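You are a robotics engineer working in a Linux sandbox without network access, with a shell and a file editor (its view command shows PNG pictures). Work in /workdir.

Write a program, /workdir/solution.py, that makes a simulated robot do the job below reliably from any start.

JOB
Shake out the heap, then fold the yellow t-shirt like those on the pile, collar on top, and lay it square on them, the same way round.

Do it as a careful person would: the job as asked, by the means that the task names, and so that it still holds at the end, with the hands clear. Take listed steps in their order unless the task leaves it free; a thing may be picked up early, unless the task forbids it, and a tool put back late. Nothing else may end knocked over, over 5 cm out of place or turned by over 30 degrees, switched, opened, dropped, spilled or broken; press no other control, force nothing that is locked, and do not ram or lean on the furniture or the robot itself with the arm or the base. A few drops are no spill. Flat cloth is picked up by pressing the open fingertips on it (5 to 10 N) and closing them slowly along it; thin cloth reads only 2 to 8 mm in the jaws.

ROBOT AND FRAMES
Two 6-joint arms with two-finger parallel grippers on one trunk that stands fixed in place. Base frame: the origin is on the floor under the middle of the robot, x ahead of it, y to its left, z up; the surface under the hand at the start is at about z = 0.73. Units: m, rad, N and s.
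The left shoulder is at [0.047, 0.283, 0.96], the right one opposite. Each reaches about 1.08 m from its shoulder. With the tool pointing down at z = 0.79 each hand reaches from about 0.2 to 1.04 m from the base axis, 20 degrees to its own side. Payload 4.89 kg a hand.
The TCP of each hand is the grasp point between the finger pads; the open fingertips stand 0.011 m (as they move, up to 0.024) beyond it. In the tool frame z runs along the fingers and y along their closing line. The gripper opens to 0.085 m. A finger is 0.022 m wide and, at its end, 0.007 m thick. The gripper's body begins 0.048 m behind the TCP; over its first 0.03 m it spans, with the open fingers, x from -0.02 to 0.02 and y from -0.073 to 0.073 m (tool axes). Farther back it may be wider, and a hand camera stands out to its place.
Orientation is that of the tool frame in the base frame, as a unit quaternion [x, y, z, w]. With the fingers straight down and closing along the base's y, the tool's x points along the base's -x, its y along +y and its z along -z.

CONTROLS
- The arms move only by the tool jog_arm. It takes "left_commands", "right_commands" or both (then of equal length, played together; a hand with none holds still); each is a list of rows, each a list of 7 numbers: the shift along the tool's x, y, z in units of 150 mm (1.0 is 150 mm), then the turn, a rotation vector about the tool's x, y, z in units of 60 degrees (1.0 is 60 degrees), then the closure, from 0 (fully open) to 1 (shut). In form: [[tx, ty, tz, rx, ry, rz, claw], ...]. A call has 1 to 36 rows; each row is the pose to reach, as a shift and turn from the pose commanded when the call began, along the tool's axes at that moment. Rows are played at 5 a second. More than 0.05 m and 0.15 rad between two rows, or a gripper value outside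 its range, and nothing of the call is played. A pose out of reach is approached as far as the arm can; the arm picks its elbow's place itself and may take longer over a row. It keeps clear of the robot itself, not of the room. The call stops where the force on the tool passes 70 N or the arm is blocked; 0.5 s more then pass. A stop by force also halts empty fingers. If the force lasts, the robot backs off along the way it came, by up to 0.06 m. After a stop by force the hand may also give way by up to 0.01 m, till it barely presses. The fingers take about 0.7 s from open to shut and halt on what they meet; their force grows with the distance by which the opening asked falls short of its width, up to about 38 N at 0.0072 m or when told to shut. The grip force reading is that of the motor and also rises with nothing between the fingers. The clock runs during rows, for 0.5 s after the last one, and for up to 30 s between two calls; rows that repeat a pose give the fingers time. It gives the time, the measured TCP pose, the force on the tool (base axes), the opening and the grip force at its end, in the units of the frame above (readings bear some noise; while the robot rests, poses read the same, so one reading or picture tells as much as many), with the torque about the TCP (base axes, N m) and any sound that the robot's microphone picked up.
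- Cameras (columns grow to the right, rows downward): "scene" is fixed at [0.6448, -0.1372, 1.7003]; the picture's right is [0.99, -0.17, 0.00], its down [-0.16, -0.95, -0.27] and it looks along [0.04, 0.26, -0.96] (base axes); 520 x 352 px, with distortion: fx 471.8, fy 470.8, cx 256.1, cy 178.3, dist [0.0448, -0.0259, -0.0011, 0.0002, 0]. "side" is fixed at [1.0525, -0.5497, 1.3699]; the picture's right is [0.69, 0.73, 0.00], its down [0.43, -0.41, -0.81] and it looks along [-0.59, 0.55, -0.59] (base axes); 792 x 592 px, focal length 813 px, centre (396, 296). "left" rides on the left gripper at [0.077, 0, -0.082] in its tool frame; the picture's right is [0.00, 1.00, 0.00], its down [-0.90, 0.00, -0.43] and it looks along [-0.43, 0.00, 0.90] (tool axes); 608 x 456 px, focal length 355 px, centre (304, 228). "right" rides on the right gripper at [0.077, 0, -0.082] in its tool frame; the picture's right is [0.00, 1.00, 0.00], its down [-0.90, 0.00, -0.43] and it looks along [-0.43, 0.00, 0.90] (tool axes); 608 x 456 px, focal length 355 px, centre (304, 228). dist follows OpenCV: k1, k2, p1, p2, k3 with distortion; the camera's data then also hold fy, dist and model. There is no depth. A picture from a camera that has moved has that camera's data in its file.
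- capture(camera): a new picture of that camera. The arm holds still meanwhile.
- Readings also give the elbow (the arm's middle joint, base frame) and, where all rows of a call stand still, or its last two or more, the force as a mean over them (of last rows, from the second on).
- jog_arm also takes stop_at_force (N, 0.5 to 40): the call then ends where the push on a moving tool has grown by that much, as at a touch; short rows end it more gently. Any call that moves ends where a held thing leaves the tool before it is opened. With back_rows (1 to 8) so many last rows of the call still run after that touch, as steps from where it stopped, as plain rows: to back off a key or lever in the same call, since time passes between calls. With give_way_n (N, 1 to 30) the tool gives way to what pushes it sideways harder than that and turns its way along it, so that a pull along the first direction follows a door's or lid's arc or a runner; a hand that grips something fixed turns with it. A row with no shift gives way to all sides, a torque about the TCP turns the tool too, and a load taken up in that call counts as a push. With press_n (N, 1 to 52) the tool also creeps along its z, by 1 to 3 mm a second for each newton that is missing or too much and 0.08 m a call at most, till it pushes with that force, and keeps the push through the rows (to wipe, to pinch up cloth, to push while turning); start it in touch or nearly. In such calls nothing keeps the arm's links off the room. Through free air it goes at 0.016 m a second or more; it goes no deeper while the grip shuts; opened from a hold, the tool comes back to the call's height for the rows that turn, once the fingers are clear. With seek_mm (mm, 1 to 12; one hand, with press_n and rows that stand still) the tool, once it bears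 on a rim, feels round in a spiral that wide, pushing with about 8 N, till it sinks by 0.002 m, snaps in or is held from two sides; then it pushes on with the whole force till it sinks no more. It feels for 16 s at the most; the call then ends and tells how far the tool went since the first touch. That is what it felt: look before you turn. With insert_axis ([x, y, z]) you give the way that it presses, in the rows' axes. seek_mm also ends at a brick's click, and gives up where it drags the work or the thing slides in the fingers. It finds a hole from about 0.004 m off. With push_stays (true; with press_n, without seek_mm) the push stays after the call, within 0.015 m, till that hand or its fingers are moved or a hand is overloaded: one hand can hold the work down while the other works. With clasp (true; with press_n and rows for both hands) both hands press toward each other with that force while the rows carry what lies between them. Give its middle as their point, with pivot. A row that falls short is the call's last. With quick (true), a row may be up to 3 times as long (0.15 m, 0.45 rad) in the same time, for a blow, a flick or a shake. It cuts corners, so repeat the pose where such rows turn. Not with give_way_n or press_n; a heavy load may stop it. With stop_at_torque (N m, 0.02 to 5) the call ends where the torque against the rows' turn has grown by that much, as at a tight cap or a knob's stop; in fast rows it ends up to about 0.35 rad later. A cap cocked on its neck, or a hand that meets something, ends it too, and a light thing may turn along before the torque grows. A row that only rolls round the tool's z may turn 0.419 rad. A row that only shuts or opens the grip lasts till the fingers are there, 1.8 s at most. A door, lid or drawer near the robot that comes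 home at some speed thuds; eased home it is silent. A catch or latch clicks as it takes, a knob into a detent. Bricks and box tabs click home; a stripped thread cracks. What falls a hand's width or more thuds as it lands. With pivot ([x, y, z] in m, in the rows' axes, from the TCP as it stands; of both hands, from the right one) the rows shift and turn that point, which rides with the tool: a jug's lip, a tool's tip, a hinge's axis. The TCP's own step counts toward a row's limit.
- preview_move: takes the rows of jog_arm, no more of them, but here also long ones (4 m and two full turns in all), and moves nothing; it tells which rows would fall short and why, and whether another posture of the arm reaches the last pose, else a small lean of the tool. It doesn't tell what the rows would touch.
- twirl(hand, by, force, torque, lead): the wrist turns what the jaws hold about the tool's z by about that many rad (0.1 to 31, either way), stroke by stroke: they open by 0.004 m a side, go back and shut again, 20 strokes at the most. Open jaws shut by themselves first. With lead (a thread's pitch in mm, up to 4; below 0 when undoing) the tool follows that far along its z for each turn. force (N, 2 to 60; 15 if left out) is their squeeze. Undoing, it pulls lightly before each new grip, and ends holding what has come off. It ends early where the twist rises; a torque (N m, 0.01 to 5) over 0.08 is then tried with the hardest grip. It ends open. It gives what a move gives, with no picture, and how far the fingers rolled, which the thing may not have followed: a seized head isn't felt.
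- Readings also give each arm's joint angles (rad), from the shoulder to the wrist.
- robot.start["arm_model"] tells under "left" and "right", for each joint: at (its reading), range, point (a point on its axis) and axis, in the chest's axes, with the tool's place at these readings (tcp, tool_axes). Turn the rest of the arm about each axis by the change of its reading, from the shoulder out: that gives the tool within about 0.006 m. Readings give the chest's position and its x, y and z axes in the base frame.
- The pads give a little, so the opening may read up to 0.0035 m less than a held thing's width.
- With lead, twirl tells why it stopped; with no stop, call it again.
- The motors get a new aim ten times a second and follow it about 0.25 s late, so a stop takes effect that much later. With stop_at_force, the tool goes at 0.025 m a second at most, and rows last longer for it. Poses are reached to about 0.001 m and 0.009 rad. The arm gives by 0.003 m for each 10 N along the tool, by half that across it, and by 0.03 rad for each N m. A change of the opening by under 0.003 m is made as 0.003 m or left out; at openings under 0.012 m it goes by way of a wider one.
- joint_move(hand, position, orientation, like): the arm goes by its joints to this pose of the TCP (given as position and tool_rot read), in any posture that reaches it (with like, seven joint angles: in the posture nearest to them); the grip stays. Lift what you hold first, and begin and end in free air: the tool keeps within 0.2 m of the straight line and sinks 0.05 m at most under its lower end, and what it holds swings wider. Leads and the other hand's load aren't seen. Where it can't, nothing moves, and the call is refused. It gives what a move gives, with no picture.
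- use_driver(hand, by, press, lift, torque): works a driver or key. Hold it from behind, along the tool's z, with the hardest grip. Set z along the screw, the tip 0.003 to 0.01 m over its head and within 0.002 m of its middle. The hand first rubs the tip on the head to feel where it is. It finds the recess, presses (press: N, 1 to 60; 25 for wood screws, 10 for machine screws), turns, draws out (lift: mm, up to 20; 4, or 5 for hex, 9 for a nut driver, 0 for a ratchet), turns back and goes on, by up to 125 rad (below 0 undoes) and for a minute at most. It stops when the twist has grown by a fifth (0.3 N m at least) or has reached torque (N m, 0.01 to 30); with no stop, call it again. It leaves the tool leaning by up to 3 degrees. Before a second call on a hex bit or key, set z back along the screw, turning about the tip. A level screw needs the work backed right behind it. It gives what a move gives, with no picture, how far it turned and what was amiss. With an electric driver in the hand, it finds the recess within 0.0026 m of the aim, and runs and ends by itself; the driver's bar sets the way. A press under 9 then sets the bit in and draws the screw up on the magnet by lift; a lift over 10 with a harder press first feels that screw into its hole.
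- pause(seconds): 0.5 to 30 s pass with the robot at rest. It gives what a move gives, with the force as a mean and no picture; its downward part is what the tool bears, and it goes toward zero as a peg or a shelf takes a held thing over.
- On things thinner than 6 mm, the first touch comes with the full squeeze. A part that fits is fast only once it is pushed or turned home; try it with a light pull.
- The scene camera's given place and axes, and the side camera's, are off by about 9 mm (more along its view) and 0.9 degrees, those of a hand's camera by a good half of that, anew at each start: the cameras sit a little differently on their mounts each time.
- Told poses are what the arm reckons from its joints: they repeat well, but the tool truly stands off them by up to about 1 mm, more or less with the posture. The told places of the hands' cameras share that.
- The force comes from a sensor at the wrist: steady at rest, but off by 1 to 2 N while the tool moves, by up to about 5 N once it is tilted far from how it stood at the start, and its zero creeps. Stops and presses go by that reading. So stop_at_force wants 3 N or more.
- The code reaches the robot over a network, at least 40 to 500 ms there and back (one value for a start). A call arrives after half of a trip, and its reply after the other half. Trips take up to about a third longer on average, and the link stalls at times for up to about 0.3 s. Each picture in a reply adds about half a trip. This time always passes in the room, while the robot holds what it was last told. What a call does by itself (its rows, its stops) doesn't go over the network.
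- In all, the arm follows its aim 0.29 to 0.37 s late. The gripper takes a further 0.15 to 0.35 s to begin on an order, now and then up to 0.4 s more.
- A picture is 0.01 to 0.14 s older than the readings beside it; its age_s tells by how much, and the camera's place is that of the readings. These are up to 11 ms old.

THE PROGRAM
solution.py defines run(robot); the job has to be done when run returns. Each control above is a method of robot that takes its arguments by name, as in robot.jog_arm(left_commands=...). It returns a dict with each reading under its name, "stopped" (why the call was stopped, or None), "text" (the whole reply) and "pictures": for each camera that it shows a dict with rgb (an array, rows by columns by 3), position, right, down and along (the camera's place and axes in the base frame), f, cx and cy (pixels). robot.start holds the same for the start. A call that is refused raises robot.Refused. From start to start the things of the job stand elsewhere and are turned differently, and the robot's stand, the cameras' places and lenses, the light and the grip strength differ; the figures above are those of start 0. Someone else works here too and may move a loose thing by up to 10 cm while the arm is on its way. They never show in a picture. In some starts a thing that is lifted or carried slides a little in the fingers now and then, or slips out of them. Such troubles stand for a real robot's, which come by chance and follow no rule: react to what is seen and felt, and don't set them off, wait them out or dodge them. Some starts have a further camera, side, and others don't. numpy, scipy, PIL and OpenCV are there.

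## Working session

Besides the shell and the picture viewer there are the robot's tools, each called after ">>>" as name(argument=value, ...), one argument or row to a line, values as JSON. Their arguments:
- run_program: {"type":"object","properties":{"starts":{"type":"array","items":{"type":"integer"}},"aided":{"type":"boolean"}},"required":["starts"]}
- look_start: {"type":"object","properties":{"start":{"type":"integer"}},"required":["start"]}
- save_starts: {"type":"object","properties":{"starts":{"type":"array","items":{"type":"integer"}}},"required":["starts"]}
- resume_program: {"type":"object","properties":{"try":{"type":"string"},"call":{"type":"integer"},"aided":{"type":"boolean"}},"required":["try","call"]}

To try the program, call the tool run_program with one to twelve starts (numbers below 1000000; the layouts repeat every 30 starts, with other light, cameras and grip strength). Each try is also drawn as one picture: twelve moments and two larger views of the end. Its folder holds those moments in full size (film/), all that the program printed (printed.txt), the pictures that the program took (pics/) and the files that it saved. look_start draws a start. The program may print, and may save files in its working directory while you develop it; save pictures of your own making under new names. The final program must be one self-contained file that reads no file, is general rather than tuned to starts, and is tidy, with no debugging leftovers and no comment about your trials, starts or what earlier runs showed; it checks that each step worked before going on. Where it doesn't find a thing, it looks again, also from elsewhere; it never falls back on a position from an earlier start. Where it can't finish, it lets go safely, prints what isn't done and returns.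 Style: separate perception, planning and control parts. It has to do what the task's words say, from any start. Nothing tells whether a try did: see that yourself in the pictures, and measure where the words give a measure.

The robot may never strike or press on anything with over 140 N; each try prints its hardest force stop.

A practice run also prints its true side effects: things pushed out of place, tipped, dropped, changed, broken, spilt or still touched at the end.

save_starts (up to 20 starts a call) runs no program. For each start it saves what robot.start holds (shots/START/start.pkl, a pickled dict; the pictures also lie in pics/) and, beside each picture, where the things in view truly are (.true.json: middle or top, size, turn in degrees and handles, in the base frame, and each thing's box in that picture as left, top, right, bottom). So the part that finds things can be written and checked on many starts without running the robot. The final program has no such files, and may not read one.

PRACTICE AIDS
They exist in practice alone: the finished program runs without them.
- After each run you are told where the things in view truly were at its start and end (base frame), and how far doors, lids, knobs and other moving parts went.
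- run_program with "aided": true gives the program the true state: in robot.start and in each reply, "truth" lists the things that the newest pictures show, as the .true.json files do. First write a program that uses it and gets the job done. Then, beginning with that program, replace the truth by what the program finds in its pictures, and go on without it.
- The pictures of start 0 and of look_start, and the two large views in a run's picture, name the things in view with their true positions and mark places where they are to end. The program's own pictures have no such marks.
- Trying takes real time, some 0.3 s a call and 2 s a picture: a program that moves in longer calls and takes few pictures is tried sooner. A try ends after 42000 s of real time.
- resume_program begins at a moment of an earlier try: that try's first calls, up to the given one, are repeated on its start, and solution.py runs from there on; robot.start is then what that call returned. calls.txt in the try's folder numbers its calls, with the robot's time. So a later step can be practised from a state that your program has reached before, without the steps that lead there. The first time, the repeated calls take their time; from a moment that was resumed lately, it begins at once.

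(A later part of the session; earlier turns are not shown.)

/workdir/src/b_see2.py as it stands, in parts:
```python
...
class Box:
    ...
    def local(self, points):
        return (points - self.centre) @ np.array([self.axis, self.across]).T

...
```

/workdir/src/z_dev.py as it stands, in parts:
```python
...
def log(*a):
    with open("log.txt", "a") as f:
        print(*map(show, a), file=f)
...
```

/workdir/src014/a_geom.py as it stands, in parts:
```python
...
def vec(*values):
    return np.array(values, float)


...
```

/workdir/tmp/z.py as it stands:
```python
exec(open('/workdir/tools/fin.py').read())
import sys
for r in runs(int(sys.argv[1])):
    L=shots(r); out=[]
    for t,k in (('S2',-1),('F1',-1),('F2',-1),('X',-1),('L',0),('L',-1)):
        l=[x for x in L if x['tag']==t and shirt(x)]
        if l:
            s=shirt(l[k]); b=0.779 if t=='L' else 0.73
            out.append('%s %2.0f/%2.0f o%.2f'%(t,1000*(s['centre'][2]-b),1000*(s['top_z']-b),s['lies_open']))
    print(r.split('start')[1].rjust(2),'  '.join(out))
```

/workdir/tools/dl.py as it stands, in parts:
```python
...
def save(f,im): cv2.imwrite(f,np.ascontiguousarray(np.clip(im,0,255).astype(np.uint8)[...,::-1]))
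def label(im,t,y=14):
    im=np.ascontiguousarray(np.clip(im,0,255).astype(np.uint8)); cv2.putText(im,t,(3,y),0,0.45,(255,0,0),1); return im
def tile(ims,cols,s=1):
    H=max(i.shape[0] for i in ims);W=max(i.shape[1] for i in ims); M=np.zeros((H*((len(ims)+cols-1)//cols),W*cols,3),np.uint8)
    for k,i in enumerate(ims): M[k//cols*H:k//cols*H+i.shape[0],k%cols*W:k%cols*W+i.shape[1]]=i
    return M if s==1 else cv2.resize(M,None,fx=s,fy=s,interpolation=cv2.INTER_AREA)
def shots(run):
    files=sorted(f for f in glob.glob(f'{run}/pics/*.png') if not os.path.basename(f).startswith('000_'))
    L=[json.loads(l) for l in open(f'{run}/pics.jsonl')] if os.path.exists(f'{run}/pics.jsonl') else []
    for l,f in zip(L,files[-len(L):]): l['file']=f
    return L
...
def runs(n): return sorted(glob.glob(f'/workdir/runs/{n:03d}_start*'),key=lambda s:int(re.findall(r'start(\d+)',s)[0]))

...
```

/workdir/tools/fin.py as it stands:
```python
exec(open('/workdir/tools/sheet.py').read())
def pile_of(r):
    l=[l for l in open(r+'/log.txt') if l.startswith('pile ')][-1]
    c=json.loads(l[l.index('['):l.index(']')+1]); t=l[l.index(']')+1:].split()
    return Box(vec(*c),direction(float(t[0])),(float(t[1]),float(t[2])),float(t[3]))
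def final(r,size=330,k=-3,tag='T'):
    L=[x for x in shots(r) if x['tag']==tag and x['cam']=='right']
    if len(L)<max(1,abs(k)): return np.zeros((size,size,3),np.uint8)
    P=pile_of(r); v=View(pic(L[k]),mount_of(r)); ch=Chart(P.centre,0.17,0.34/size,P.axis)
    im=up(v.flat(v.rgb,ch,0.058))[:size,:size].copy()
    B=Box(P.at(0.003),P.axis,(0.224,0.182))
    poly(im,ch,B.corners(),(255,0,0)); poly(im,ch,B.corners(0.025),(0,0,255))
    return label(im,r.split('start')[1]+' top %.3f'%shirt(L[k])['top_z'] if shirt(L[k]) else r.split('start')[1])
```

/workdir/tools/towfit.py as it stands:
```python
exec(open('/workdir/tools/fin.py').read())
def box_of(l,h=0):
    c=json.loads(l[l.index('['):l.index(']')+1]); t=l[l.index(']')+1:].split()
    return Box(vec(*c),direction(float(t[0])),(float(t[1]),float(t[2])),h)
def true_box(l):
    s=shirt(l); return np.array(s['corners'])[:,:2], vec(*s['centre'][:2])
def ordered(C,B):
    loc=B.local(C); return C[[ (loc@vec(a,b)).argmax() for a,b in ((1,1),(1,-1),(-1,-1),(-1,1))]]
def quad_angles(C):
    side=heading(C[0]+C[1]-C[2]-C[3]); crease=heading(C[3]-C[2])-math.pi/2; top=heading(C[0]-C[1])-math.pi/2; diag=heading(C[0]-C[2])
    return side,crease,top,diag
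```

```bash
cd /workdir && cat > tmp/q.py <<'E'
exec(open('/workdir/tools/towfit.py').read())
ims=[final(r,270,-1,'L') for r in runs(14) if 'start18' not in r]+[np.zeros((270,270,3),np.uint8)]
ims+=[final(r,270,-3,'T') for r in runs(13)]
save('/workdir/tmp/c.png',tile(ims,6,0.9))
for r in runs(13):
    L=shots(r)
    def top(l):
        t=[t for t in l['truth'] or [] if t['name'].startswith('folded') and t['centre'][2]>0.76]
        return vec(*t[0]['centre'][:2]) if t else None
    P=pile_of(r)
    print(r[-7:],[ (P.local(vec(*l['tcp'][:2])).round(2).tolist(),round(l['tcp'][2]-.73,3)) for l in L if l['tag']=='T' and l['cam']=='right' and l.get('tcp') and l['tcp'][2]<0.9])
E
python3 tmp/q.py
```

```text
_start0 []
_start1 []
_start2 []
_start4 []
_start6 []
_start9 []
start11 []
start14 []
start16 []
start18 []
start19 []
start23 []
```

View /workdir/tmp/c.png

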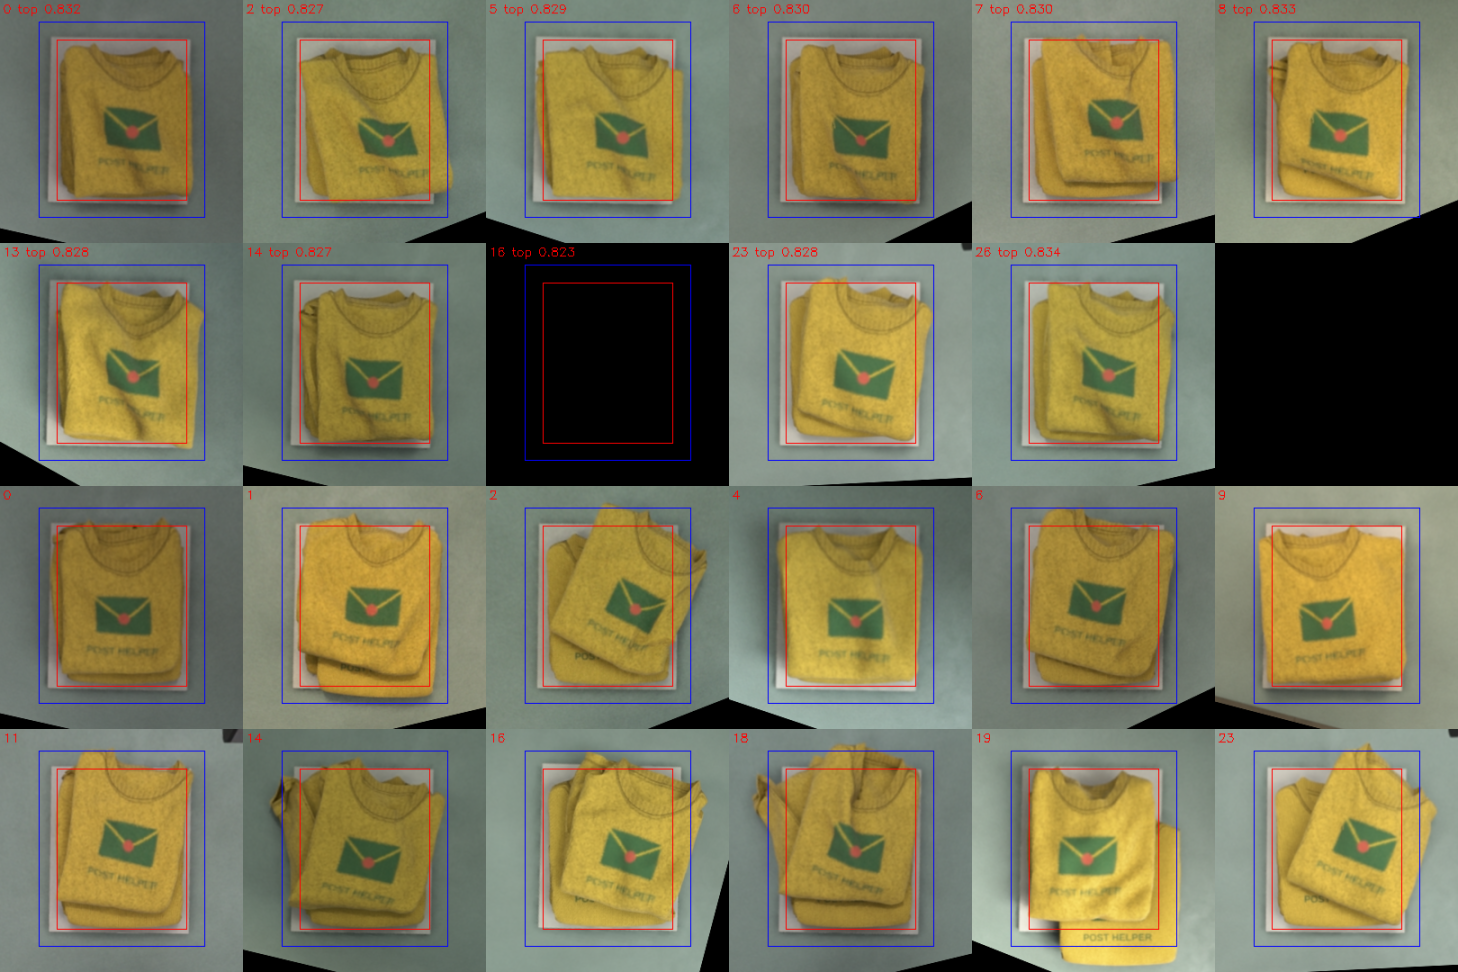

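```bash
cd /workdir && for r in runs/013_start*; do echo "${r#runs/013_} $(grep -h '^variant' $r/log.txt | cut -c125-330)"; done; for r in runs/010_start*; do echo "${r#runs/010_} $(grep -h '^variant' $r/log.txt | cut -c120-330)"; done; sed -n '743,775p' runs/010_start13/solution.py; grep -n "lift" runs/013_start0/solution.py | cut -c1-200 | head
```

```text
start0 nset': 0.026, 'tgap': 0.05, 'lateral': 0, 'tpress': 0.003, 'tend': 0.6, 'lift': 0.02}
start1  'tinset': 0.026, 'tgap': 0.05, 'lateral': 0, 'tpress': 0.003, 'tend': 0.1, 'lift': 0.02}
start11 nset': 0.026, 'tgap': 0.05, 'lateral': 0, 'tpress': 0.003, 'tend': 0.6, 'lift': 0.05}
start14 nset': 0.026, 'tgap': 0.05, 'lateral': 0, 'tpress': 0.003, 'tend': 0.6, 'lift': 0.09}
start16 nset': 0.018, 'tgap': 0.06, 'lateral': 1, 'tpress': 0.002, 'tend': 0.5, 'lift': 0.02}
start18 , 'tinset': 0.026, 'tgap': 0.05, 'lateral': 0, 'tpress': 0.003, 'tend': 0.6, 'lift': 0.05}
start19 , 'tinset': 0.026, 'tgap': 0.05, 'lateral': 0, 'tpress': 0.003, 'tend': 0.1, 'lift': 0.005}
start2  'tinset': 0.026, 'tgap': 0.05, 'lateral': 0, 'tpress': 0.003, 'tend': 0.1, 'lift': 0.05}
start23  'tinset': 0.018, 'tgap': 0.06, 'lateral': 1, 'tpress': 0.002, 'tend': 0.5, 'lift': 0.05}
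start4 inset': 0.018, 'tgap': 0.06, 'lateral': 1, 'tpress': 0.002, 'tend': 0.5, 'lift': 0.09}
start6 nset': 0.026, 'tgap': 0.05, 'lateral': 0, 'tpress': 0.003, 'tend': 0.1, 'lift': 0.09}
start9  'tinset': 0.018, 'tgap': 0.06, 'lateral': 1, 'tpress': 0.002, 'tend': 0.5, 'lift': 0.005}
start13  'xinset': 0.008, 'xgap': 0.045, 'carry': 'end', 'high': 0.3, 'tinset': 0.012, 'tgap': 0.055, 'troll': 0.5}
start14  'xinset': 0.008, 'xgap': 0.045, 'carry': 'end', 'tinset': 0.012, 'tgap': 0.055, 'troll': 0.0}
start15 'xinset': 0.024, 'xgap': 0.035, 'carry': 'end', 'tinset': 0.012, 'tgap': 0.055, 'troll': 0.5}
start20  'xinset': 0.008, 'xgap': 0.045, 'carry': 'corner', 'tinset': 0.012, 'tgap': 0.055, 'troll': 0.0}
start23  'xinset': 0.024, 'xgap': 0.035, 'carry': 'end', 'tinset': 0.012, 'tgap': 0.055, 'troll': 0.0}
start24 xinset': 0.008, 'xgap': 0.045, 'carry': 'end', 'tinset': 0.012, 'tgap': 0.055, 'troll': 0.5}
start25 'xinset': 0.024, 'xgap': 0.035, 'carry': 'side', 'high': 0.3, 'tinset': 0.012, 'tgap': 0.055, 'troll': 0.0}
start27 'xinset': 0.024, 'xgap': 0.035, 'carry': 'end', 'tinset': 0.012, 'tgap': 0.055, 'troll': 0.0}
start28 'xinset': 0.008, 'xgap': 0.045, 'carry': 'corner', 'high': 0.2, 'tinset': 0.012, 'tgap': 0.055, 'troll': 0.0}
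start3 xinset': 0.024, 'xgap': 0.035, 'carry': 'end', 'tinset': 0.012, 'tgap': 0.055, 'troll': 0.5}
start7 'xinset': 0.008, 'xgap': 0.045, 'carry': 'corner', 'tinset': 0.012, 'tgap': 0.055, 'troll': 0.5}
start8 xinset': 0.024, 'xgap': 0.035, 'carry': 'side', 'tinset': 0.012, 'tgap': 0.055, 'troll': 0.5}
def stack_way(packet, face_up, pile, var):
    """Takes the packet with one hand and lays it on the pile."""
    kind, flip = var["carry"], 1 if face_up else -1
    spot = {"end": vec(-1, 0), "corner": vec(-1, -flip), "side": vec(0, -1)}[kind]
    into = unit(-spot)
    grip = spot * vec(packet.length, packet.width) / 2 + into * (var["tinset"] + (0.012 if kind == "corner" else 0))
    closing = into[0] * packet.axis + into[1] * packet.across
    start = packet.at(*grip)
    way = pinch(start, closing, var["tgap"], -0.001, 0.0, var["troll"])
    trail = into[0] * pile.axis + flip * into[1] * pile.across
    goal = pile.at(grip[0], flip * grip[1])
    span = length(spot * vec(packet.length, packet.width)) - 0.02
    yaw, turn = way[0][YAW], wrap(heading(flip * trail) - heading(closing))
    top, hang, high = pile.height, span + 0.04, var.get("high", 1.0)
    if high < 1:
        stages = [(start, 0.04, 0, 0.75), (start + 0.1 * high * closing, top + high * span, 0, 0.75),
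                  (goal + trail * (span + 0.12), top + high * span, 1, 0.75), (goal + trail * span * 0.5, top + high * span, 1, 0.75)]
    else:
        stages = [(start + 0.01 * closing, 0.04, 0, var["troll"]), (start + 0.8 * span * closing, hang, 0, 0),
                  (start + 0.8 * span * closing, top + hang, 0, 0),
                  (goal + trail * (span + 0.01), top + hang, 1, 0), (goal + trail * span, top + span + 0.005, 1, 0.1 * flip),
                  (goal + trail * span * 0.45, top + 0.6 * span, 1, 0.5 * flip)]
    stages += [(goal + trail * 0.02, top + 0.04, 1, 0.75 * flip), (goal, top + 0.002, 1, 0.75 * flip)]
    way += [pose(xy, height, yaw + part * turn, 0, roll, 0.03, True) for xy, height, part, roll in stages]
    return [way + release(way[-1], 0.045)]


# ---------------------------------------------------------------- control

class Hands:
    """Plays ways of poses on the robot and keeps track of where the hands are."""

    def __init__(self, robot):
474:    lift = (np.arctan2(rise, out) + np.arccos(bend))[..., None]
475:    elbow = shoulder + UPPER_ARM * (np.cos(lift) * ahead + np.sin(lift) * up)
699:    """Takes the heap by two ends, lifts and stretches it, and lays it with the held line at `line`."""
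791:    high = pile.height + 0.006 + var["lift"]
978:    0: dict(**FD, **XA, **TA, lift=0.02),
979:    2: dict(**FW, **XW, **TU, lift=0.05),
980:    16: dict(**FE, **XS, **TL, lift=0.02),
981:    18: dict(**FF, **XT, **TA, lift=0.05),
982:    23: dict(**FD, **XW, **TL, lift=0.05),
983:    14: dict(**FW, **XA, **TA, lift=0.09),
```

```bash
cd /workdir && cat > tmp/q.py <<'E'
exec(open('/workdir/tools/towfit.py').read())
ims=[]
for r in runs(10):
    L=[l for l in shots(r) if l['cam']=='right']
    tags=[l['tag'] for l in L]; print(r[-7:],tags[-8:])
    v=[l for l in open(r+'/log.txt') if l.startswith('variant')][0]; v=eval(v[8:])
    ims.append(label(pic(L[-1])['rgb'][:400,40:570],"%s %s %s cross%s"%(r[-7:],v['carry'],v.get('high'),v['cross'])))
save('/workdir/tmp/c.png',tile(ims,4,0.66))
E
python3 tmp/q.py
```

```text
_start3 ['heap', 'S1', 'S2', 'F1', 'F2', 'X', 'T', 'T']
_start7 ['heap', 'S1', 'S2', 'F1', 'F2', 'X', 'T', 'T']
_start8 ['heap', 'S1', 'S2', 'F1', 'F2', 'X', 'T', 'T']
start13 ['heap', 'S1', 'S2', 'F1', 'F2', 'X', 'T', 'T']
start14 ['survey', 'survey']
start15 ['heap', 'S1', 'S2', 'F1', 'F2', 'X', 'T', 'T']
start20 ['heap', 'S1', 'S2', 'F1', 'F2', 'X', 'T', 'T']
start23 ['survey', 'survey', 'survey', 'survey', 'survey', 'survey', 'heap', 'heap']
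start24 ['heap', 'S1', 'S2', 'F1', 'F2', 'X', 'T', 'T']
start25 ['heap', 'S1', 'S2', 'F1', 'F2', 'X', 'T', 'T']
start27 ['heap', 'S1', 'S2', 'F1', 'F2', 'X', 'T', 'T']
start28 ['heap', 'S1', 'S2', 'F1', 'F2', 'X', 'T', 'T']
```

View /workdir/tmp/c.png

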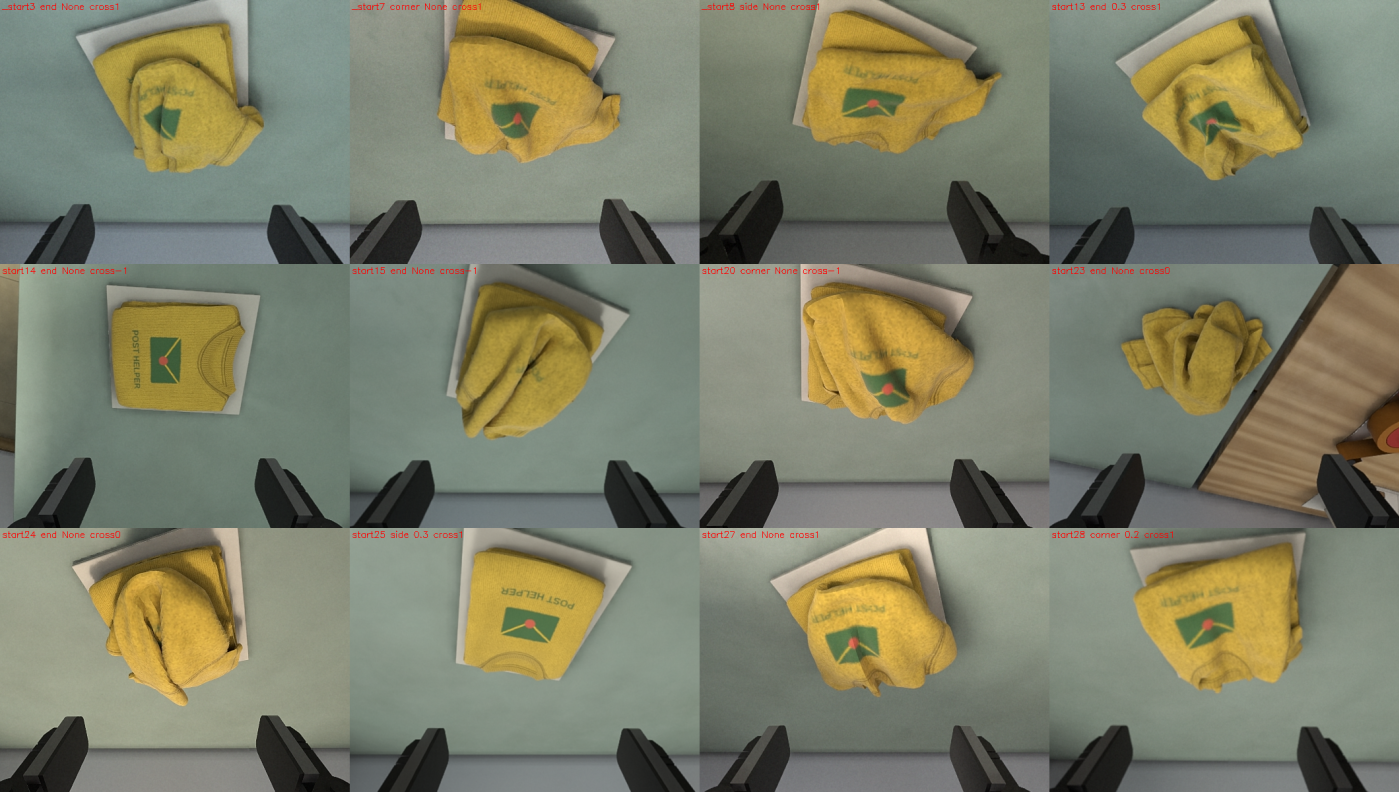

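```bash
cd /workdir && sed -n '762,812p' runs/013_start0/solution.py; grep " T " runs/013_start4/log.txt | cut -c1-200 | head -20; python3 tmp/z.py 15 | head -20
```

```text
    ways = []
    for sign in (1, -1):
        across = sign * (strip.width / 2 - 0.018 - 0.006 * skew)
        along = np.median(rim[(abs(rim[:, 1] - across) < 0.008) & (rim[:, 0] > 0), 0]) - var["xinset"]
        ways.append(fold_way(strip.at(along, across), -strip.axis, along - crease - gap / 2 * math.cos(skew), gap, 0.0,
                             0.012, 0.7, var["xarch"], -0.3 * sign, 8, sign * skew, stroke=var["xwipe"]))
    return ways


def trailer_track(start, first, goal, last, tongue=0.19, points=60):
    """Places and trailing directions of a grip that tows a flat thing from one pose into another."""
    begin, end = start + tongue * first, goal + tongue * last
    reach = 0.38 * length(end - begin)
    knots = np.array([begin, begin - reach * first, end + reach * last, end])
    t = np.linspace(0, 1, points)[:, None]
    places = np.hstack([(1 - t) ** 3, 3 * t * (1 - t) ** 2, 3 * t ** 2 * (1 - t), t ** 3]) @ knots
    trails = unit(-np.hstack([(1 - t) ** 2, 2 * t * (1 - t), t ** 2]) @ np.diff(knots, axis=0))
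    return places - tongue * trails, trails


def stack_way(packet, pile, var):
    """Tows the folded shirt by a corner of its crease over the table and up onto the pile."""
    size, gap, lateral = vec(packet.length, packet.width), var["tgap"], var["lateral"]
    spot = -size / 2 + var["tinset"] * unit(vec(1, 1))
    first, last = (unit(box.centre - box.at(*spot)) for box in (packet, pile))
    start = packet.at(*spot)
    places, trails = trailer_track(start, first, pile.at(*spot) + (0.004 if lateral else gap / 2 - 0.004) * last, last)
    to_go = np.concatenate([np.cumsum(length(np.diff(places, axis=0))[::-1])[::-1], [0]])
    from_pile = (abs(pile.local(places)) - vec(pile.length, pile.width) / 2).max(1)
    high = pile.height + 0.006 + var["lift"]
    heights = np.interp(np.minimum.accumulate(from_pile), (0.03, 0.15), (high, 0.03))
    heights = np.minimum(heights, pile.height + 0.012 + 0.6 * to_go)
    leans = np.interp(to_go, (0, 0.08, to_go[0] - 0.08, to_go[0]), (var["tend"], 0.6, 0.6, 0))
    way = pinch(start, left_of(first) if lateral else first, gap, var["tpress"])
    for i in np.searchsorted(-to_go, -np.linspace(to_go[0] - 0.015, 0, math.ceil(to_go[0] / 0.03))):
        yaw = heading(trails[i]) - (0 if lateral else math.pi / 2)
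        way.append(pose(places[i], heights[i], yaw, leans[i] * lateral, leans[i] * (not lateral), 0.035, True))
    return [way + release(way[-1], 0.045)]

# ---------------------------------------------------------------- control

class Hands:
    """Plays ways of poses on the robot and keeps track of where the hands are."""

    def __init__(self, robot):
        self.robot = robot
        self.reading = robot.start
        self.now = {}
        for side in SIDES:
            holding = self.opening(side) < 0.01
            self.now[side] = self.measured(side, pose((0, 0), 0, gap=0.03 if holding else WIDE_OPEN, shut=holding))
#48 t=149.1 T 7 rows 11s l[0.5, 0.504, 0.28, -0.598, 0.099, -0.001] f[1.0, -0.0, 0.0] o0.0503 r[0.736, -0.094, 0.077, -0.767, -0.152, 0.003] f[0.0, 0.0, 1.0] o0.0600
#49 t=152.3 T 6 rows 161s r[0.736, -0.094, 0.006, -0.767, -0.145, 0.002] f[-2.0, -1.0, 9.0] o0.0036
#50 PIC 16 right T 
#51 t=160.9 T 36 rows 722s r[0.562, -0.75, 0.055, -2.088, -0.602, -0.0] f[1.0, 0.0, -0.0] o0.0032
#52 PIC 17 right T 
#53 t=164.0 T 5 rows 183s r[0.551, -0.769, 0.155, -2.086, -0.6, -0.001] f[1.0, -1.0, -1.0] o0.0352
#54 t=168.4 T 17 rows 17s l[0.5, 0.3, 0.28, -0.598, 0.099, -0.001] f[-0.0, 1.0, 1.0] o0.0503 r[0.626, -0.648, 0.366, 0.004, -0.15, 0.0] f[-0.0, -1.0, 0.0] o0.0852
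#55 PIC 18 right T 
#56 t=170.8 T 5 rows 10s l[0.499, 0.3, 0.28, -0.598, 0.099, -0.001] f[-0.0, -0.0, 1.0] o0.0503 r[0.467, -0.648, 0.247, 0.002, 0.452, -0.002] f[0.0, -0.0, -2.0] o0.0852
#57 PIC 19 right T 
#58 t=174.9 T 13 rows 14s l[0.499, 0.3, 0.28, -0.598, 0.099, -0.001] f[-0.0, -0.0, 1.0] o0.0503 r[0.619, -0.517, 0.203, -1.573, 0.505, -0.001] f[-1.0, -0.0, -1.0] o0.0852
#59 PIC 20 right T 
 0 S2  6/34 o0.85  F1  7/48 o0.68  F2  9/49 o0.47  X 17/43 o0.27  L 18/46 o0.26  L 18/46 o0.26
 2 S2  5/34 o0.91  F1  7/48 o0.76  F2  9/45 o0.52  X 15/46 o0.26  L 16/45 o0.26  L 16/45 o0.26
 5 S2  5/34 o0.90  F1  6/37 o0.73  F2  8/40 o0.50  X 14/36 o0.28  L 12/36 o0.27  L 12/36 o0.27
 6 S2  5/29 o0.92  F1  7/34 o0.72  F2  8/38 o0.49  X 16/43 o0.26  L 15/40 o0.27  L 15/40 o0.27
 7 S2  5/33 o0.91  F1  6/32 o0.74  F2  8/35 o0.50  X 15/41 o0.26  L 16/44 o0.25  L 15/41 o0.26
 8 S2  5/29 o0.92  F1  7/34 o0.70  F2  8/35 o0.50  X 15/56 o0.30  L 15/42 o0.30  L 15/42 o0.30
14 S2  5/29 o0.92  F1  6/37 o0.70  F2  8/43 o0.49  X 15/38 o0.30  L 13/41 o0.27  L 13/41 o0.27
16 S2  5/34 o0.92  F1  6/45 o0.75  F2  8/41 o0.51  X 15/37 o0.29  L 14/45 o0.26  L 14/45 o0.26
18 S2  4/28 o0.93  F1  6/31 o0.71  F2  9/46 o0.50
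20 S2  5/38 o0.89  F1  7/42 o0.69  F2  9/47 o0.49  X 14/41 o0.30  L 14/36 o0.29  L 14/36 o0.29
23 S2  5/27 o0.92  F1  7/35 o0.70  F2  8/41 o0.50  X 15/39 o0.27  L 16/41 o0.25  L 16/41 o0.25
26 S2  5/35 o0.92  F1  7/40 o0.70  F2  9/43 o0.49  X 16/43 o0.28  L 16/45 o0.26  L 16/45 o0.26
```

```bash
cd /workdir && cat > tmp/q.py <<'E'
exec(open('/workdir/tools/towfit.py').read())
ims=[]
for n,s in ((13,4),(13,9),(13,23),(13,6),(14,14),(14,0)):
    r='/workdir/runs/%03d_start%d'%(n,s)
    L=[x for x in shots(r) if x['tag'] in 'TL' and x['cam']=='right']
    L=L[:4] if n==13 else L[1:5]
    ims+=[label(pic(l)['rgb'][:400,40:570],"%d %d"%(n,s)) for l in L]
save('/workdir/tmp/c.png',tile(ims,4,0.62))
E
python3 tmp/q.py
```

```text
(no output)
```

View /workdir/tmp/c.png

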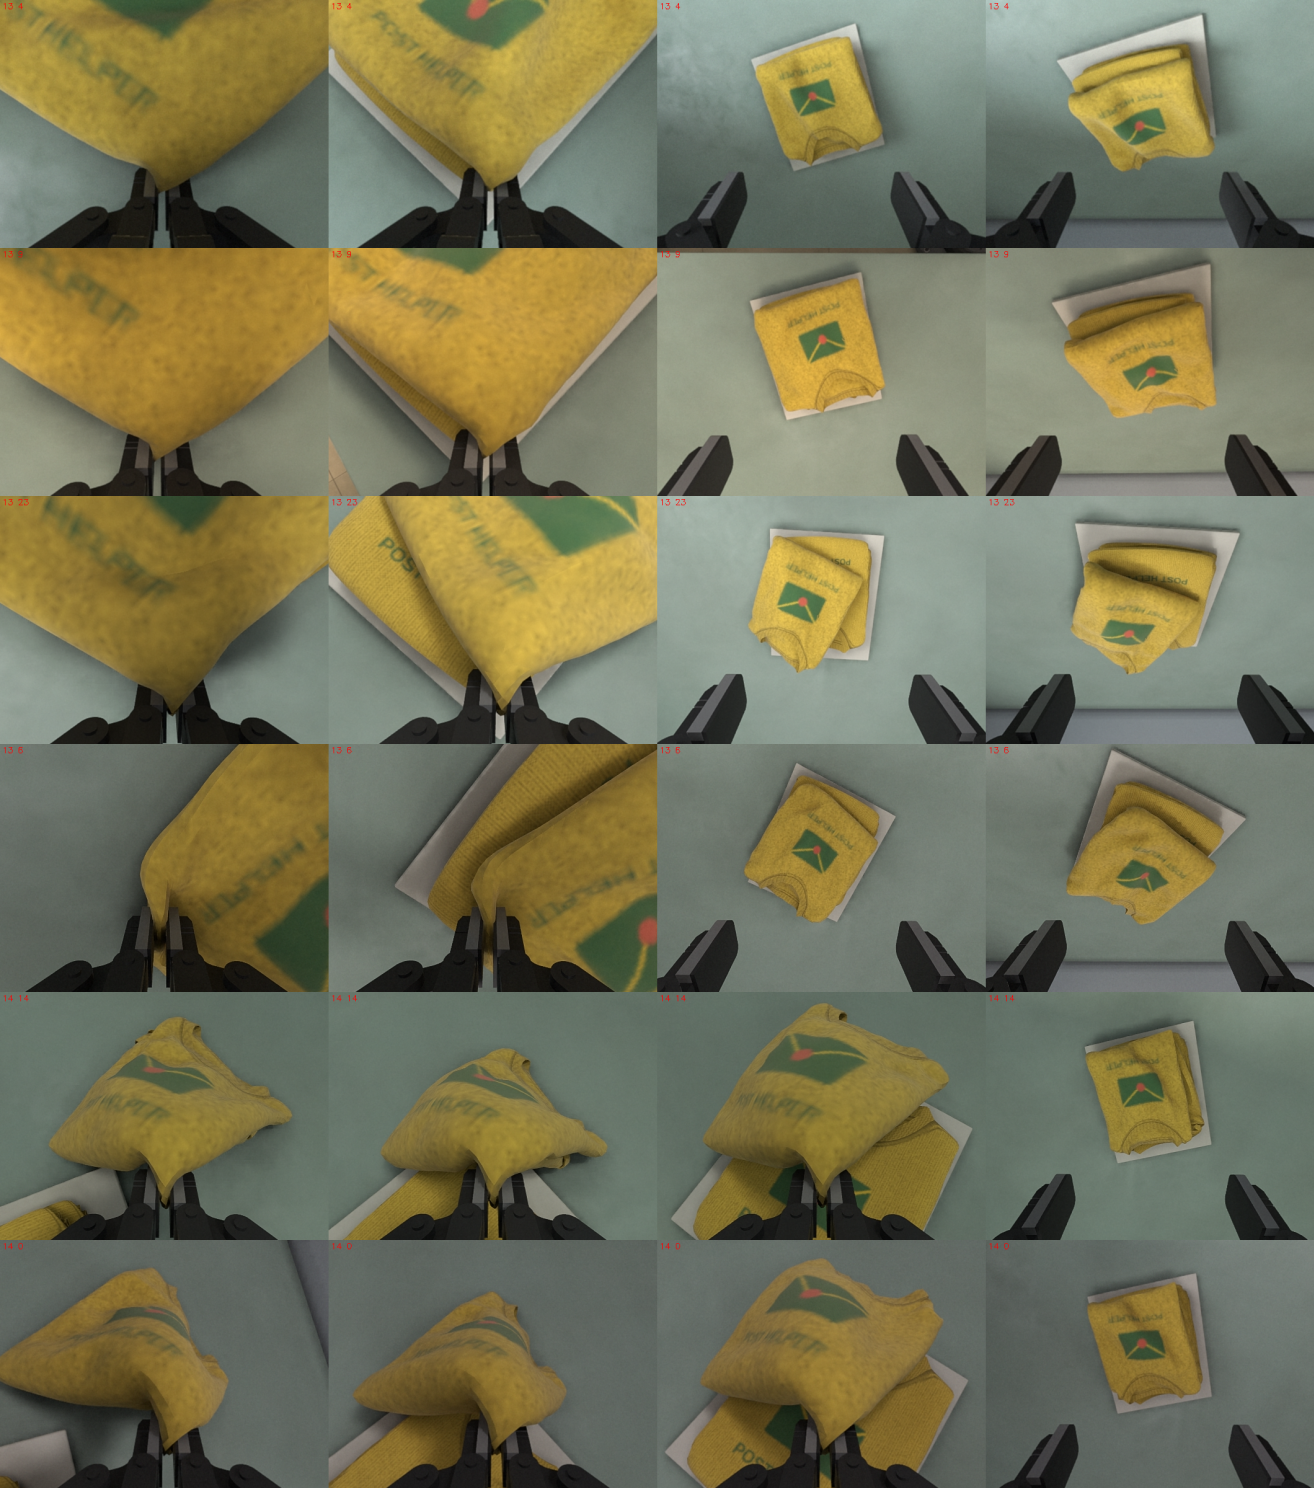

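```bash
cd /workdir && cat src/a_geom.py src/c_arm.py
```

```text
"""Shakes out a heaped T-shirt, folds it and lays it on the pile of folded ones."""
import contextlib
import itertools
import math

import cv2
import numpy as np
from scipy import ndimage
from scipy.optimize import least_squares
from scipy.spatial.transform import Rotation

SIDES = ("left", "right")
OUTWARD = {"left": 1.0, "right": -1.0}
TABLE = 0.73
WIDE_OPEN = 0.085


class Trouble(Exception):
    """A step cannot be done."""


class Mishap(Trouble):
    """A move went wrong, and a new look and another try may mend it."""


# ---------------------------------------------------------------- geometry
#
# A hand's pose is a row of eight numbers: the place of the fingertips (x, y, height of their
# lowest point over the table), yaw, pitch about the closing line, roll, the gap between the
# open fingers, and whether they are shut.

X, Y, H, YAW, PITCH, ROLL, GAP, SHUT = range(8)
FINGERS_DOWN = np.diag([-1.0, 1.0, -1.0])


def vec(*values):
    return np.array(values, float)


def length(v):
    return np.linalg.norm(v, axis=-1)


def unit(v):
    return v / np.maximum(length(v), 1e-9)[..., None]


def heading(v):
    return math.atan2(v[1], v[0])


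def direction(angle):
    return vec(math.cos(angle), math.sin(angle))


def left_of(v):
    return vec(-v[1], v[0])


def wrap(angle):
    return (angle + math.pi) % (2 * math.pi) - math.pi


def pose(xy, height, yaw=0.0, pitch=0.0, roll=0.0, gap=WIDE_OPEN, shut=False):
    return vec(xy[0], xy[1], height, yaw, pitch, roll, gap, shut)


def tip_offset(rot, gap):
    """From the TCP to the place that a pose names."""
    ahead = 0.024 - 0.057 * (1 - np.sqrt(1 - ((gap / 2 - 0.006) / 0.057) ** 2))
    offset = rot[..., 2] * np.asarray(ahead)[..., None]
    offset[..., 2] -= TABLE + 0.011 * abs(rot[..., 2, 0]) + (gap / 2 + 0.007) * abs(rot[..., 2, 1])
    return offset


def frames(poses):
    """TCP positions and tool rotations of poses."""
    angles = poses[..., [YAW, ROLL, PITCH]] * vec(1, 1, -1)
    rot = Rotation.from_euler("ZXY", angles.reshape(-1, 3)).as_matrix() @ FINGERS_DOWN
    rot = rot.reshape(poses.shape[:-1] + (3, 3))
    return poses[..., :3] - tip_offset(rot, poses[..., GAP]), rot


def pose_of(tcp, rot, like):
    """The pose of a measured tool frame, with the grip and the full turns of `like`."""
    yaw, roll, pitch = Rotation.from_matrix(rot @ FINGERS_DOWN).as_euler("ZXY")
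    place = tcp + tip_offset(rot, like[GAP])
    return vec(*place, like[YAW] + wrap(yaw - like[YAW]), -pitch, roll, like[GAP], like[SHUT])


def subdivide(ways, step, turn):
    """Fills in poses so that no hand shifts or turns by more than this between two of them."""
    out = {side: [way[0]] for side, way in ways.items()}
    for i in range(1, len(next(iter(ways.values())))):
        legs = {side: way[i] - way[i - 1] for side, way in ways.items()}
        turns = [length(leg[YAW:GAP]) for leg in legs.values()]
        shifts = [length(leg[:YAW]) for leg in legs.values()]
        count = max(1, math.ceil(max(max(shifts) / step, max(turns) / turn) - 1e-6))
        for side, leg in legs.items():
            for k in range(1, count + 1):
                between = ways[side][i - 1] + leg * k / count
                between[SHUT] = ways[side][i][SHUT]
                out[side].append(between)
    return {side: np.array(way) for side, way in out.items()}


# ---------------------------------------------------------------- planning: the arms' postures

SHOULDERS = {"left": vec(0.06, 0.42, 0.96), "right": vec(0.06, -0.42, 0.96)}
UPPER_ARM, FOREARM = 0.425, 0.392
LINK_RADII = vec(0.06, 0.06, 0.045, 0.042, 0.042, 0.043, 0.02, 0.016, 0.022)
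ARM_GAP = 0.04


def skeleton(side, poses):
    """The links as line pieces (start, end), and how far the poses stay inside the arm's limits."""
    tcp, rot = frames(poses)
    x, y, z = rot[..., 0], rot[..., 1], rot[..., 2]
    up = vec(0, 0, 1)
    shoulder = SHOULDERS[side]
    hand_joint = tcp - 0.242 * z
    offset = hand_joint - shoulder
    radius = np.maximum(length(offset[..., :2]), 0.135)
    swing = np.arctan2(offset[..., 1], offset[..., 0]) + OUTWARD[side] * np.arcsin(0.134 / radius)
    ahead = np.stack([np.cos(swing), np.sin(swing), 0 * swing], -1)
    left = np.cross(up, ahead)
    inner = -OUTWARD[side] * left
    axis = np.cross(z, left)
    clear_of_singularity = length(axis)
    axis = unit(axis)
    wrist_outer = hand_joint - 0.1 * axis
    wrist = wrist_outer - 0.127 * inner
    out, rise = ((wrist - shoulder) * ahead).sum(-1), wrist[..., 2] - shoulder[2]
    span = np.maximum(np.hypot(out, rise), 1e-6)
    bend = np.clip((UPPER_ARM ** 2 + span ** 2 - FOREARM ** 2) / (2 * UPPER_ARM * span), -1, 1)
    lift = (np.arctan2(rise, out) + np.arccos(bend))[..., None]
    elbow = shoulder + UPPER_ARM * (np.cos(lift) * ahead + np.sin(lift) * up)
    links = [(shoulder + 0.138 * inner, elbow + 0.138 * inner), (elbow + 0.16 * inner, elbow),
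             (elbow, wrist), (wrist - 0.02 * inner, wrist_outer),
             (wrist_outer - 0.02 * axis, hand_joint), (hand_joint - 0.025 * z, tcp - 0.085 * z),
             (tcp - 0.075 * z - 0.055 * y, tcp - 0.075 * z + 0.055 * y),
             (tcp - 0.05 * z, tcp + 0.012 * z),
             (tcp - 0.1 * z + 0.04 * x, tcp - 0.095 * z + 0.08 * x)]
    starts, ends = (np.stack([link[i] for link in links], -2) for i in (0, 1))
    last_joint = np.arctan2((np.cross(-axis, x) * z).sum(-1), (-axis * x).sum(-1))
    last_joint += 2 * math.pi * np.round((swing - poses[..., YAW] - last_joint) / (2 * math.pi))
    over_table = np.minimum(starts[..., 2], ends[..., 2]) - LINK_RADII - TABLE
    limits = [0.805 - span, span - 0.22, radius - 0.2, 0.2 * (2.95 - abs(last_joint)),
              0.2 * (clear_of_singularity - 0.35), np.delete(over_table, -2, -1).min(-1) - 0.004]
    return starts, ends, np.min(limits, 0)


def arm_gap(left, right):
    """The least distance between the two arms' links, less the gap that they are to keep."""
    a, b = left[0][..., :, None, :], right[0][..., None, :, :]
    da, db, r = left[1][..., :, None, :] - a, right[1][..., None, :, :] - b, a - b
    aa, bb, ab = (da * da).sum(-1), (db * db).sum(-1), (da * db).sum(-1)
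    ar, br = (da * r).sum(-1), (db * r).sum(-1)
    s = np.clip((ab * br - ar * bb) / np.maximum(aa * bb - ab * ab, 1e-12), 0, 1)
    t = np.clip((ab * s + br) / bb, 0, 1)
    s = np.clip((ab * t - ar) / aa, 0, 1)
    gaps = length(r + s[..., None] * da - t[..., None] * db) - LINK_RADII[:, None] - LINK_RADII
    return gaps.min((-1, -2)) - ARM_GAP


def leeway(ways):
    """By how much (m) both arms keep inside their limits and clear of each other along these ways."""
    fine = subdivide(ways, 0.05, 0.2)
    left, right = (skeleton(side, fine[side][1:]) for side in SIDES)
    return min(left[2].min(), right[2].min(), arm_gap(left, right).min())


def parked(side, y=0.0):
    """A waiting pose out of the way of work that goes on round this y."""
    out = OUTWARD[side]
    return pose((0.5, out * max(0.3, out * y + 0.5)), 0.28, -out * 0.6, 0.1, gap=0.05)


def drawn_in(side, way):
    """The way, drawn toward the shoulder between its ends where it would overstretch the arm."""
    inward = np.zeros(way.shape)
    inward[1:-1, :H] = unit(SHOULDERS[side][:2] - way[1:-1, :H])
    options = way + np.arange(0, 0.11, 0.01)[:, None, None] * inward
    return options[np.minimum(skeleton(side, options)[2], 0.005).argmax(0), np.arange(len(way))]


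def plan_travel(now, goals):
    """Ways for both empty hands to their goals: together or, where they would meet, in turn."""
    goals = {**now, **goals}
    rest = {side: parked(side, (now[side][Y] + goals[side][Y]) / 2) for side in SIDES}
    middles = [[]] + [[{**now, side: goals[side]}] for side in SIDES]
    for side, other in (SIDES, SIDES[::-1]):
        middles.append([{side: rest[side], other: goals[other]}])
        middles.append([{**now, side: rest[side]}, {side: rest[side], other: goals[other]}])
    middles.append([rest])
    options = []
    for middle in middles:
        ways = {side: np.array([stop[side] for stop in [now, *middle, goals]]) for side in SIDES}
        ways = {side: drawn_in(side, way) for side, way in subdivide(ways, 0.085, 0.25).items()}
        options.append((leeway(ways), ways))
        at_ends = min(leeway({s: w[[i, i]] for s, w in ways.items()}) for i in (0, -1))
        if options[-1][0] >= min(0.0, at_ends - 0.003):
            break
    margin, ways = max(options, key=lambda option: option[0])
    if margin < -0.025:
        raise Trouble("the arms have no clear way")
    return {side: way[1:] for side, way in ways.items()}


PITCHES = np.arange(-1.2, 1.21, 0.15)


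def posture_options(side, way, either_way):
    """The way at every pitch, with the hand facing as given or either way round; and each pose's price."""
    for half_turns in range(-2, 3, 1 if either_way else 2):
        sign = -1.0 if half_turns % 2 else 1.0
        poses = np.repeat(way[:, None], len(PITCHES), 1)
        poses[..., YAW] += half_turns * math.pi
        poses[..., ROLL] *= sign
        poses[..., PITCH] = PITCHES
        links = skeleton(side, poses)
        if abs(poses[..., YAW]).max() < 4.5 and links[2].max(1).min() > -0.04:
            yield poses, links, (PITCHES - sign * way[:, PITCH, None]) ** 2 + shortfall_price(links[2])


def shortfall_price(margin):
    return 12 * np.maximum(0.02 - margin, 0) + 300 * np.maximum(-margin, 0)


def cheapest_chain(prices, steps, weights):
    """The cheapest sequence of states, given each one's price and the weighted price of changing."""
    total, links = prices[0], []
    for price, weight in zip(prices[1:], weights):
        arriving = total[:, None] + weight * steps
        links.append(arriving.argmin(0))
        total = arriving.min(0) + price
    chain = [int(total.argmin())]
    for link in reversed(links):
        chain.append(int(link[chain[-1]]))
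    return total.min(), np.array(chain[::-1])


def plan_postures(ways, now, either_way):
    """Chooses how each hand faces and pitches along its way; gives the price and the ways."""
    ways = subdivide(ways, 0.08, 0.3)
    count = np.arange(len(next(iter(ways.values()))))
    weights = 0.3 / (0.001 + np.max([length(np.diff(way[:, :YAW], axis=0)) for way in ways.values()], 0))
    change = (PITCHES[:, None] - PITCHES) ** 2
    best = (math.inf, None)
    for options in itertools.product(*(list(posture_options(s, w, either_way)) for s, w in ways.items())):
        if len(options) == 1:
            price, chain = cheapest_chain(options[0][2], change, weights)
            chains = [chain]
        else:
            (_, first, first_price), (_, second, second_price) = options
            gaps = arm_gap([part[:, :, None] for part in first], [part[:, None] for part in second])
            prices = first_price[:, :, None] + second_price[:, None] + shortfall_price(gaps)
            steps = change[:, None, :, None] + change[None, :, None, :]
            price, chain = cheapest_chain(prices.reshape(len(count), -1), steps.reshape(prices[0].size, -1), weights)
            chains = divmod(chain, len(PITCHES))
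        chosen = {side: option[0][count, chain] for side, option, chain in zip(ways, options, chains)}
        price += sum(0.1 * abs(way[0, YAW] - now[side][YAW]) for side, way in chosen.items())
        if price < best[0]:
            best = (price, chosen)
    return best


def plan_hands(ways, now, sides=SIDES, either_way=True):
    """Shares one or two ways out among the hands; gives a way for each hand used."""
    ways = [np.array(way) for way in ways]
    for way in ways:
        way[:, YAW] = np.unwrap(way[:, YAW])
    orders = itertools.permutations(sides, len(ways))
    _, plan = min((plan_postures(dict(zip(order, ways)), now, either_way) for order in orders), key=lambda p: p[0])
    if plan is None or (len(plan) == 2 and leeway(plan) < -0.03):
        raise Trouble("the cloth is out of the arms' reach")
    return plan


def camera_pose(xy, distance, yaw, pitch, up=0.26, aside=0.0):
    """The pose in which a hand's camera has xy this far off, and so far up and right in its picture."""
    aimed = pose((0, 0), 0, yaw, pitch)
    tcp, rot = frames(aimed)
    sight = rot @ unit(vec(-0.43, 0, 0.9) + up * vec(0.9, 0, 0.43) + vec(0, aside, 0))
    aimed[:YAW] = vec(*xy, TABLE) - distance * sight - tcp - rot @ vec(0.077, 0, -0.082)
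    return aimed


def plan_look(xy, distance, yaws=(0.0,), pitch=-0.15, up=0.18, aside=0.0):
    """The right hand's pose to look at xy, leaning no more than its reach demands."""
    options = np.array([camera_pose(xy, distance, yaw, pitch + lean, up, aside)
                        for lean in sorted(np.arange(-0.8, 0.9, 0.05), key=abs) for yaw in yaws])
    return options[np.minimum(skeleton("right", options)[2], 0.01).argmax()]
```

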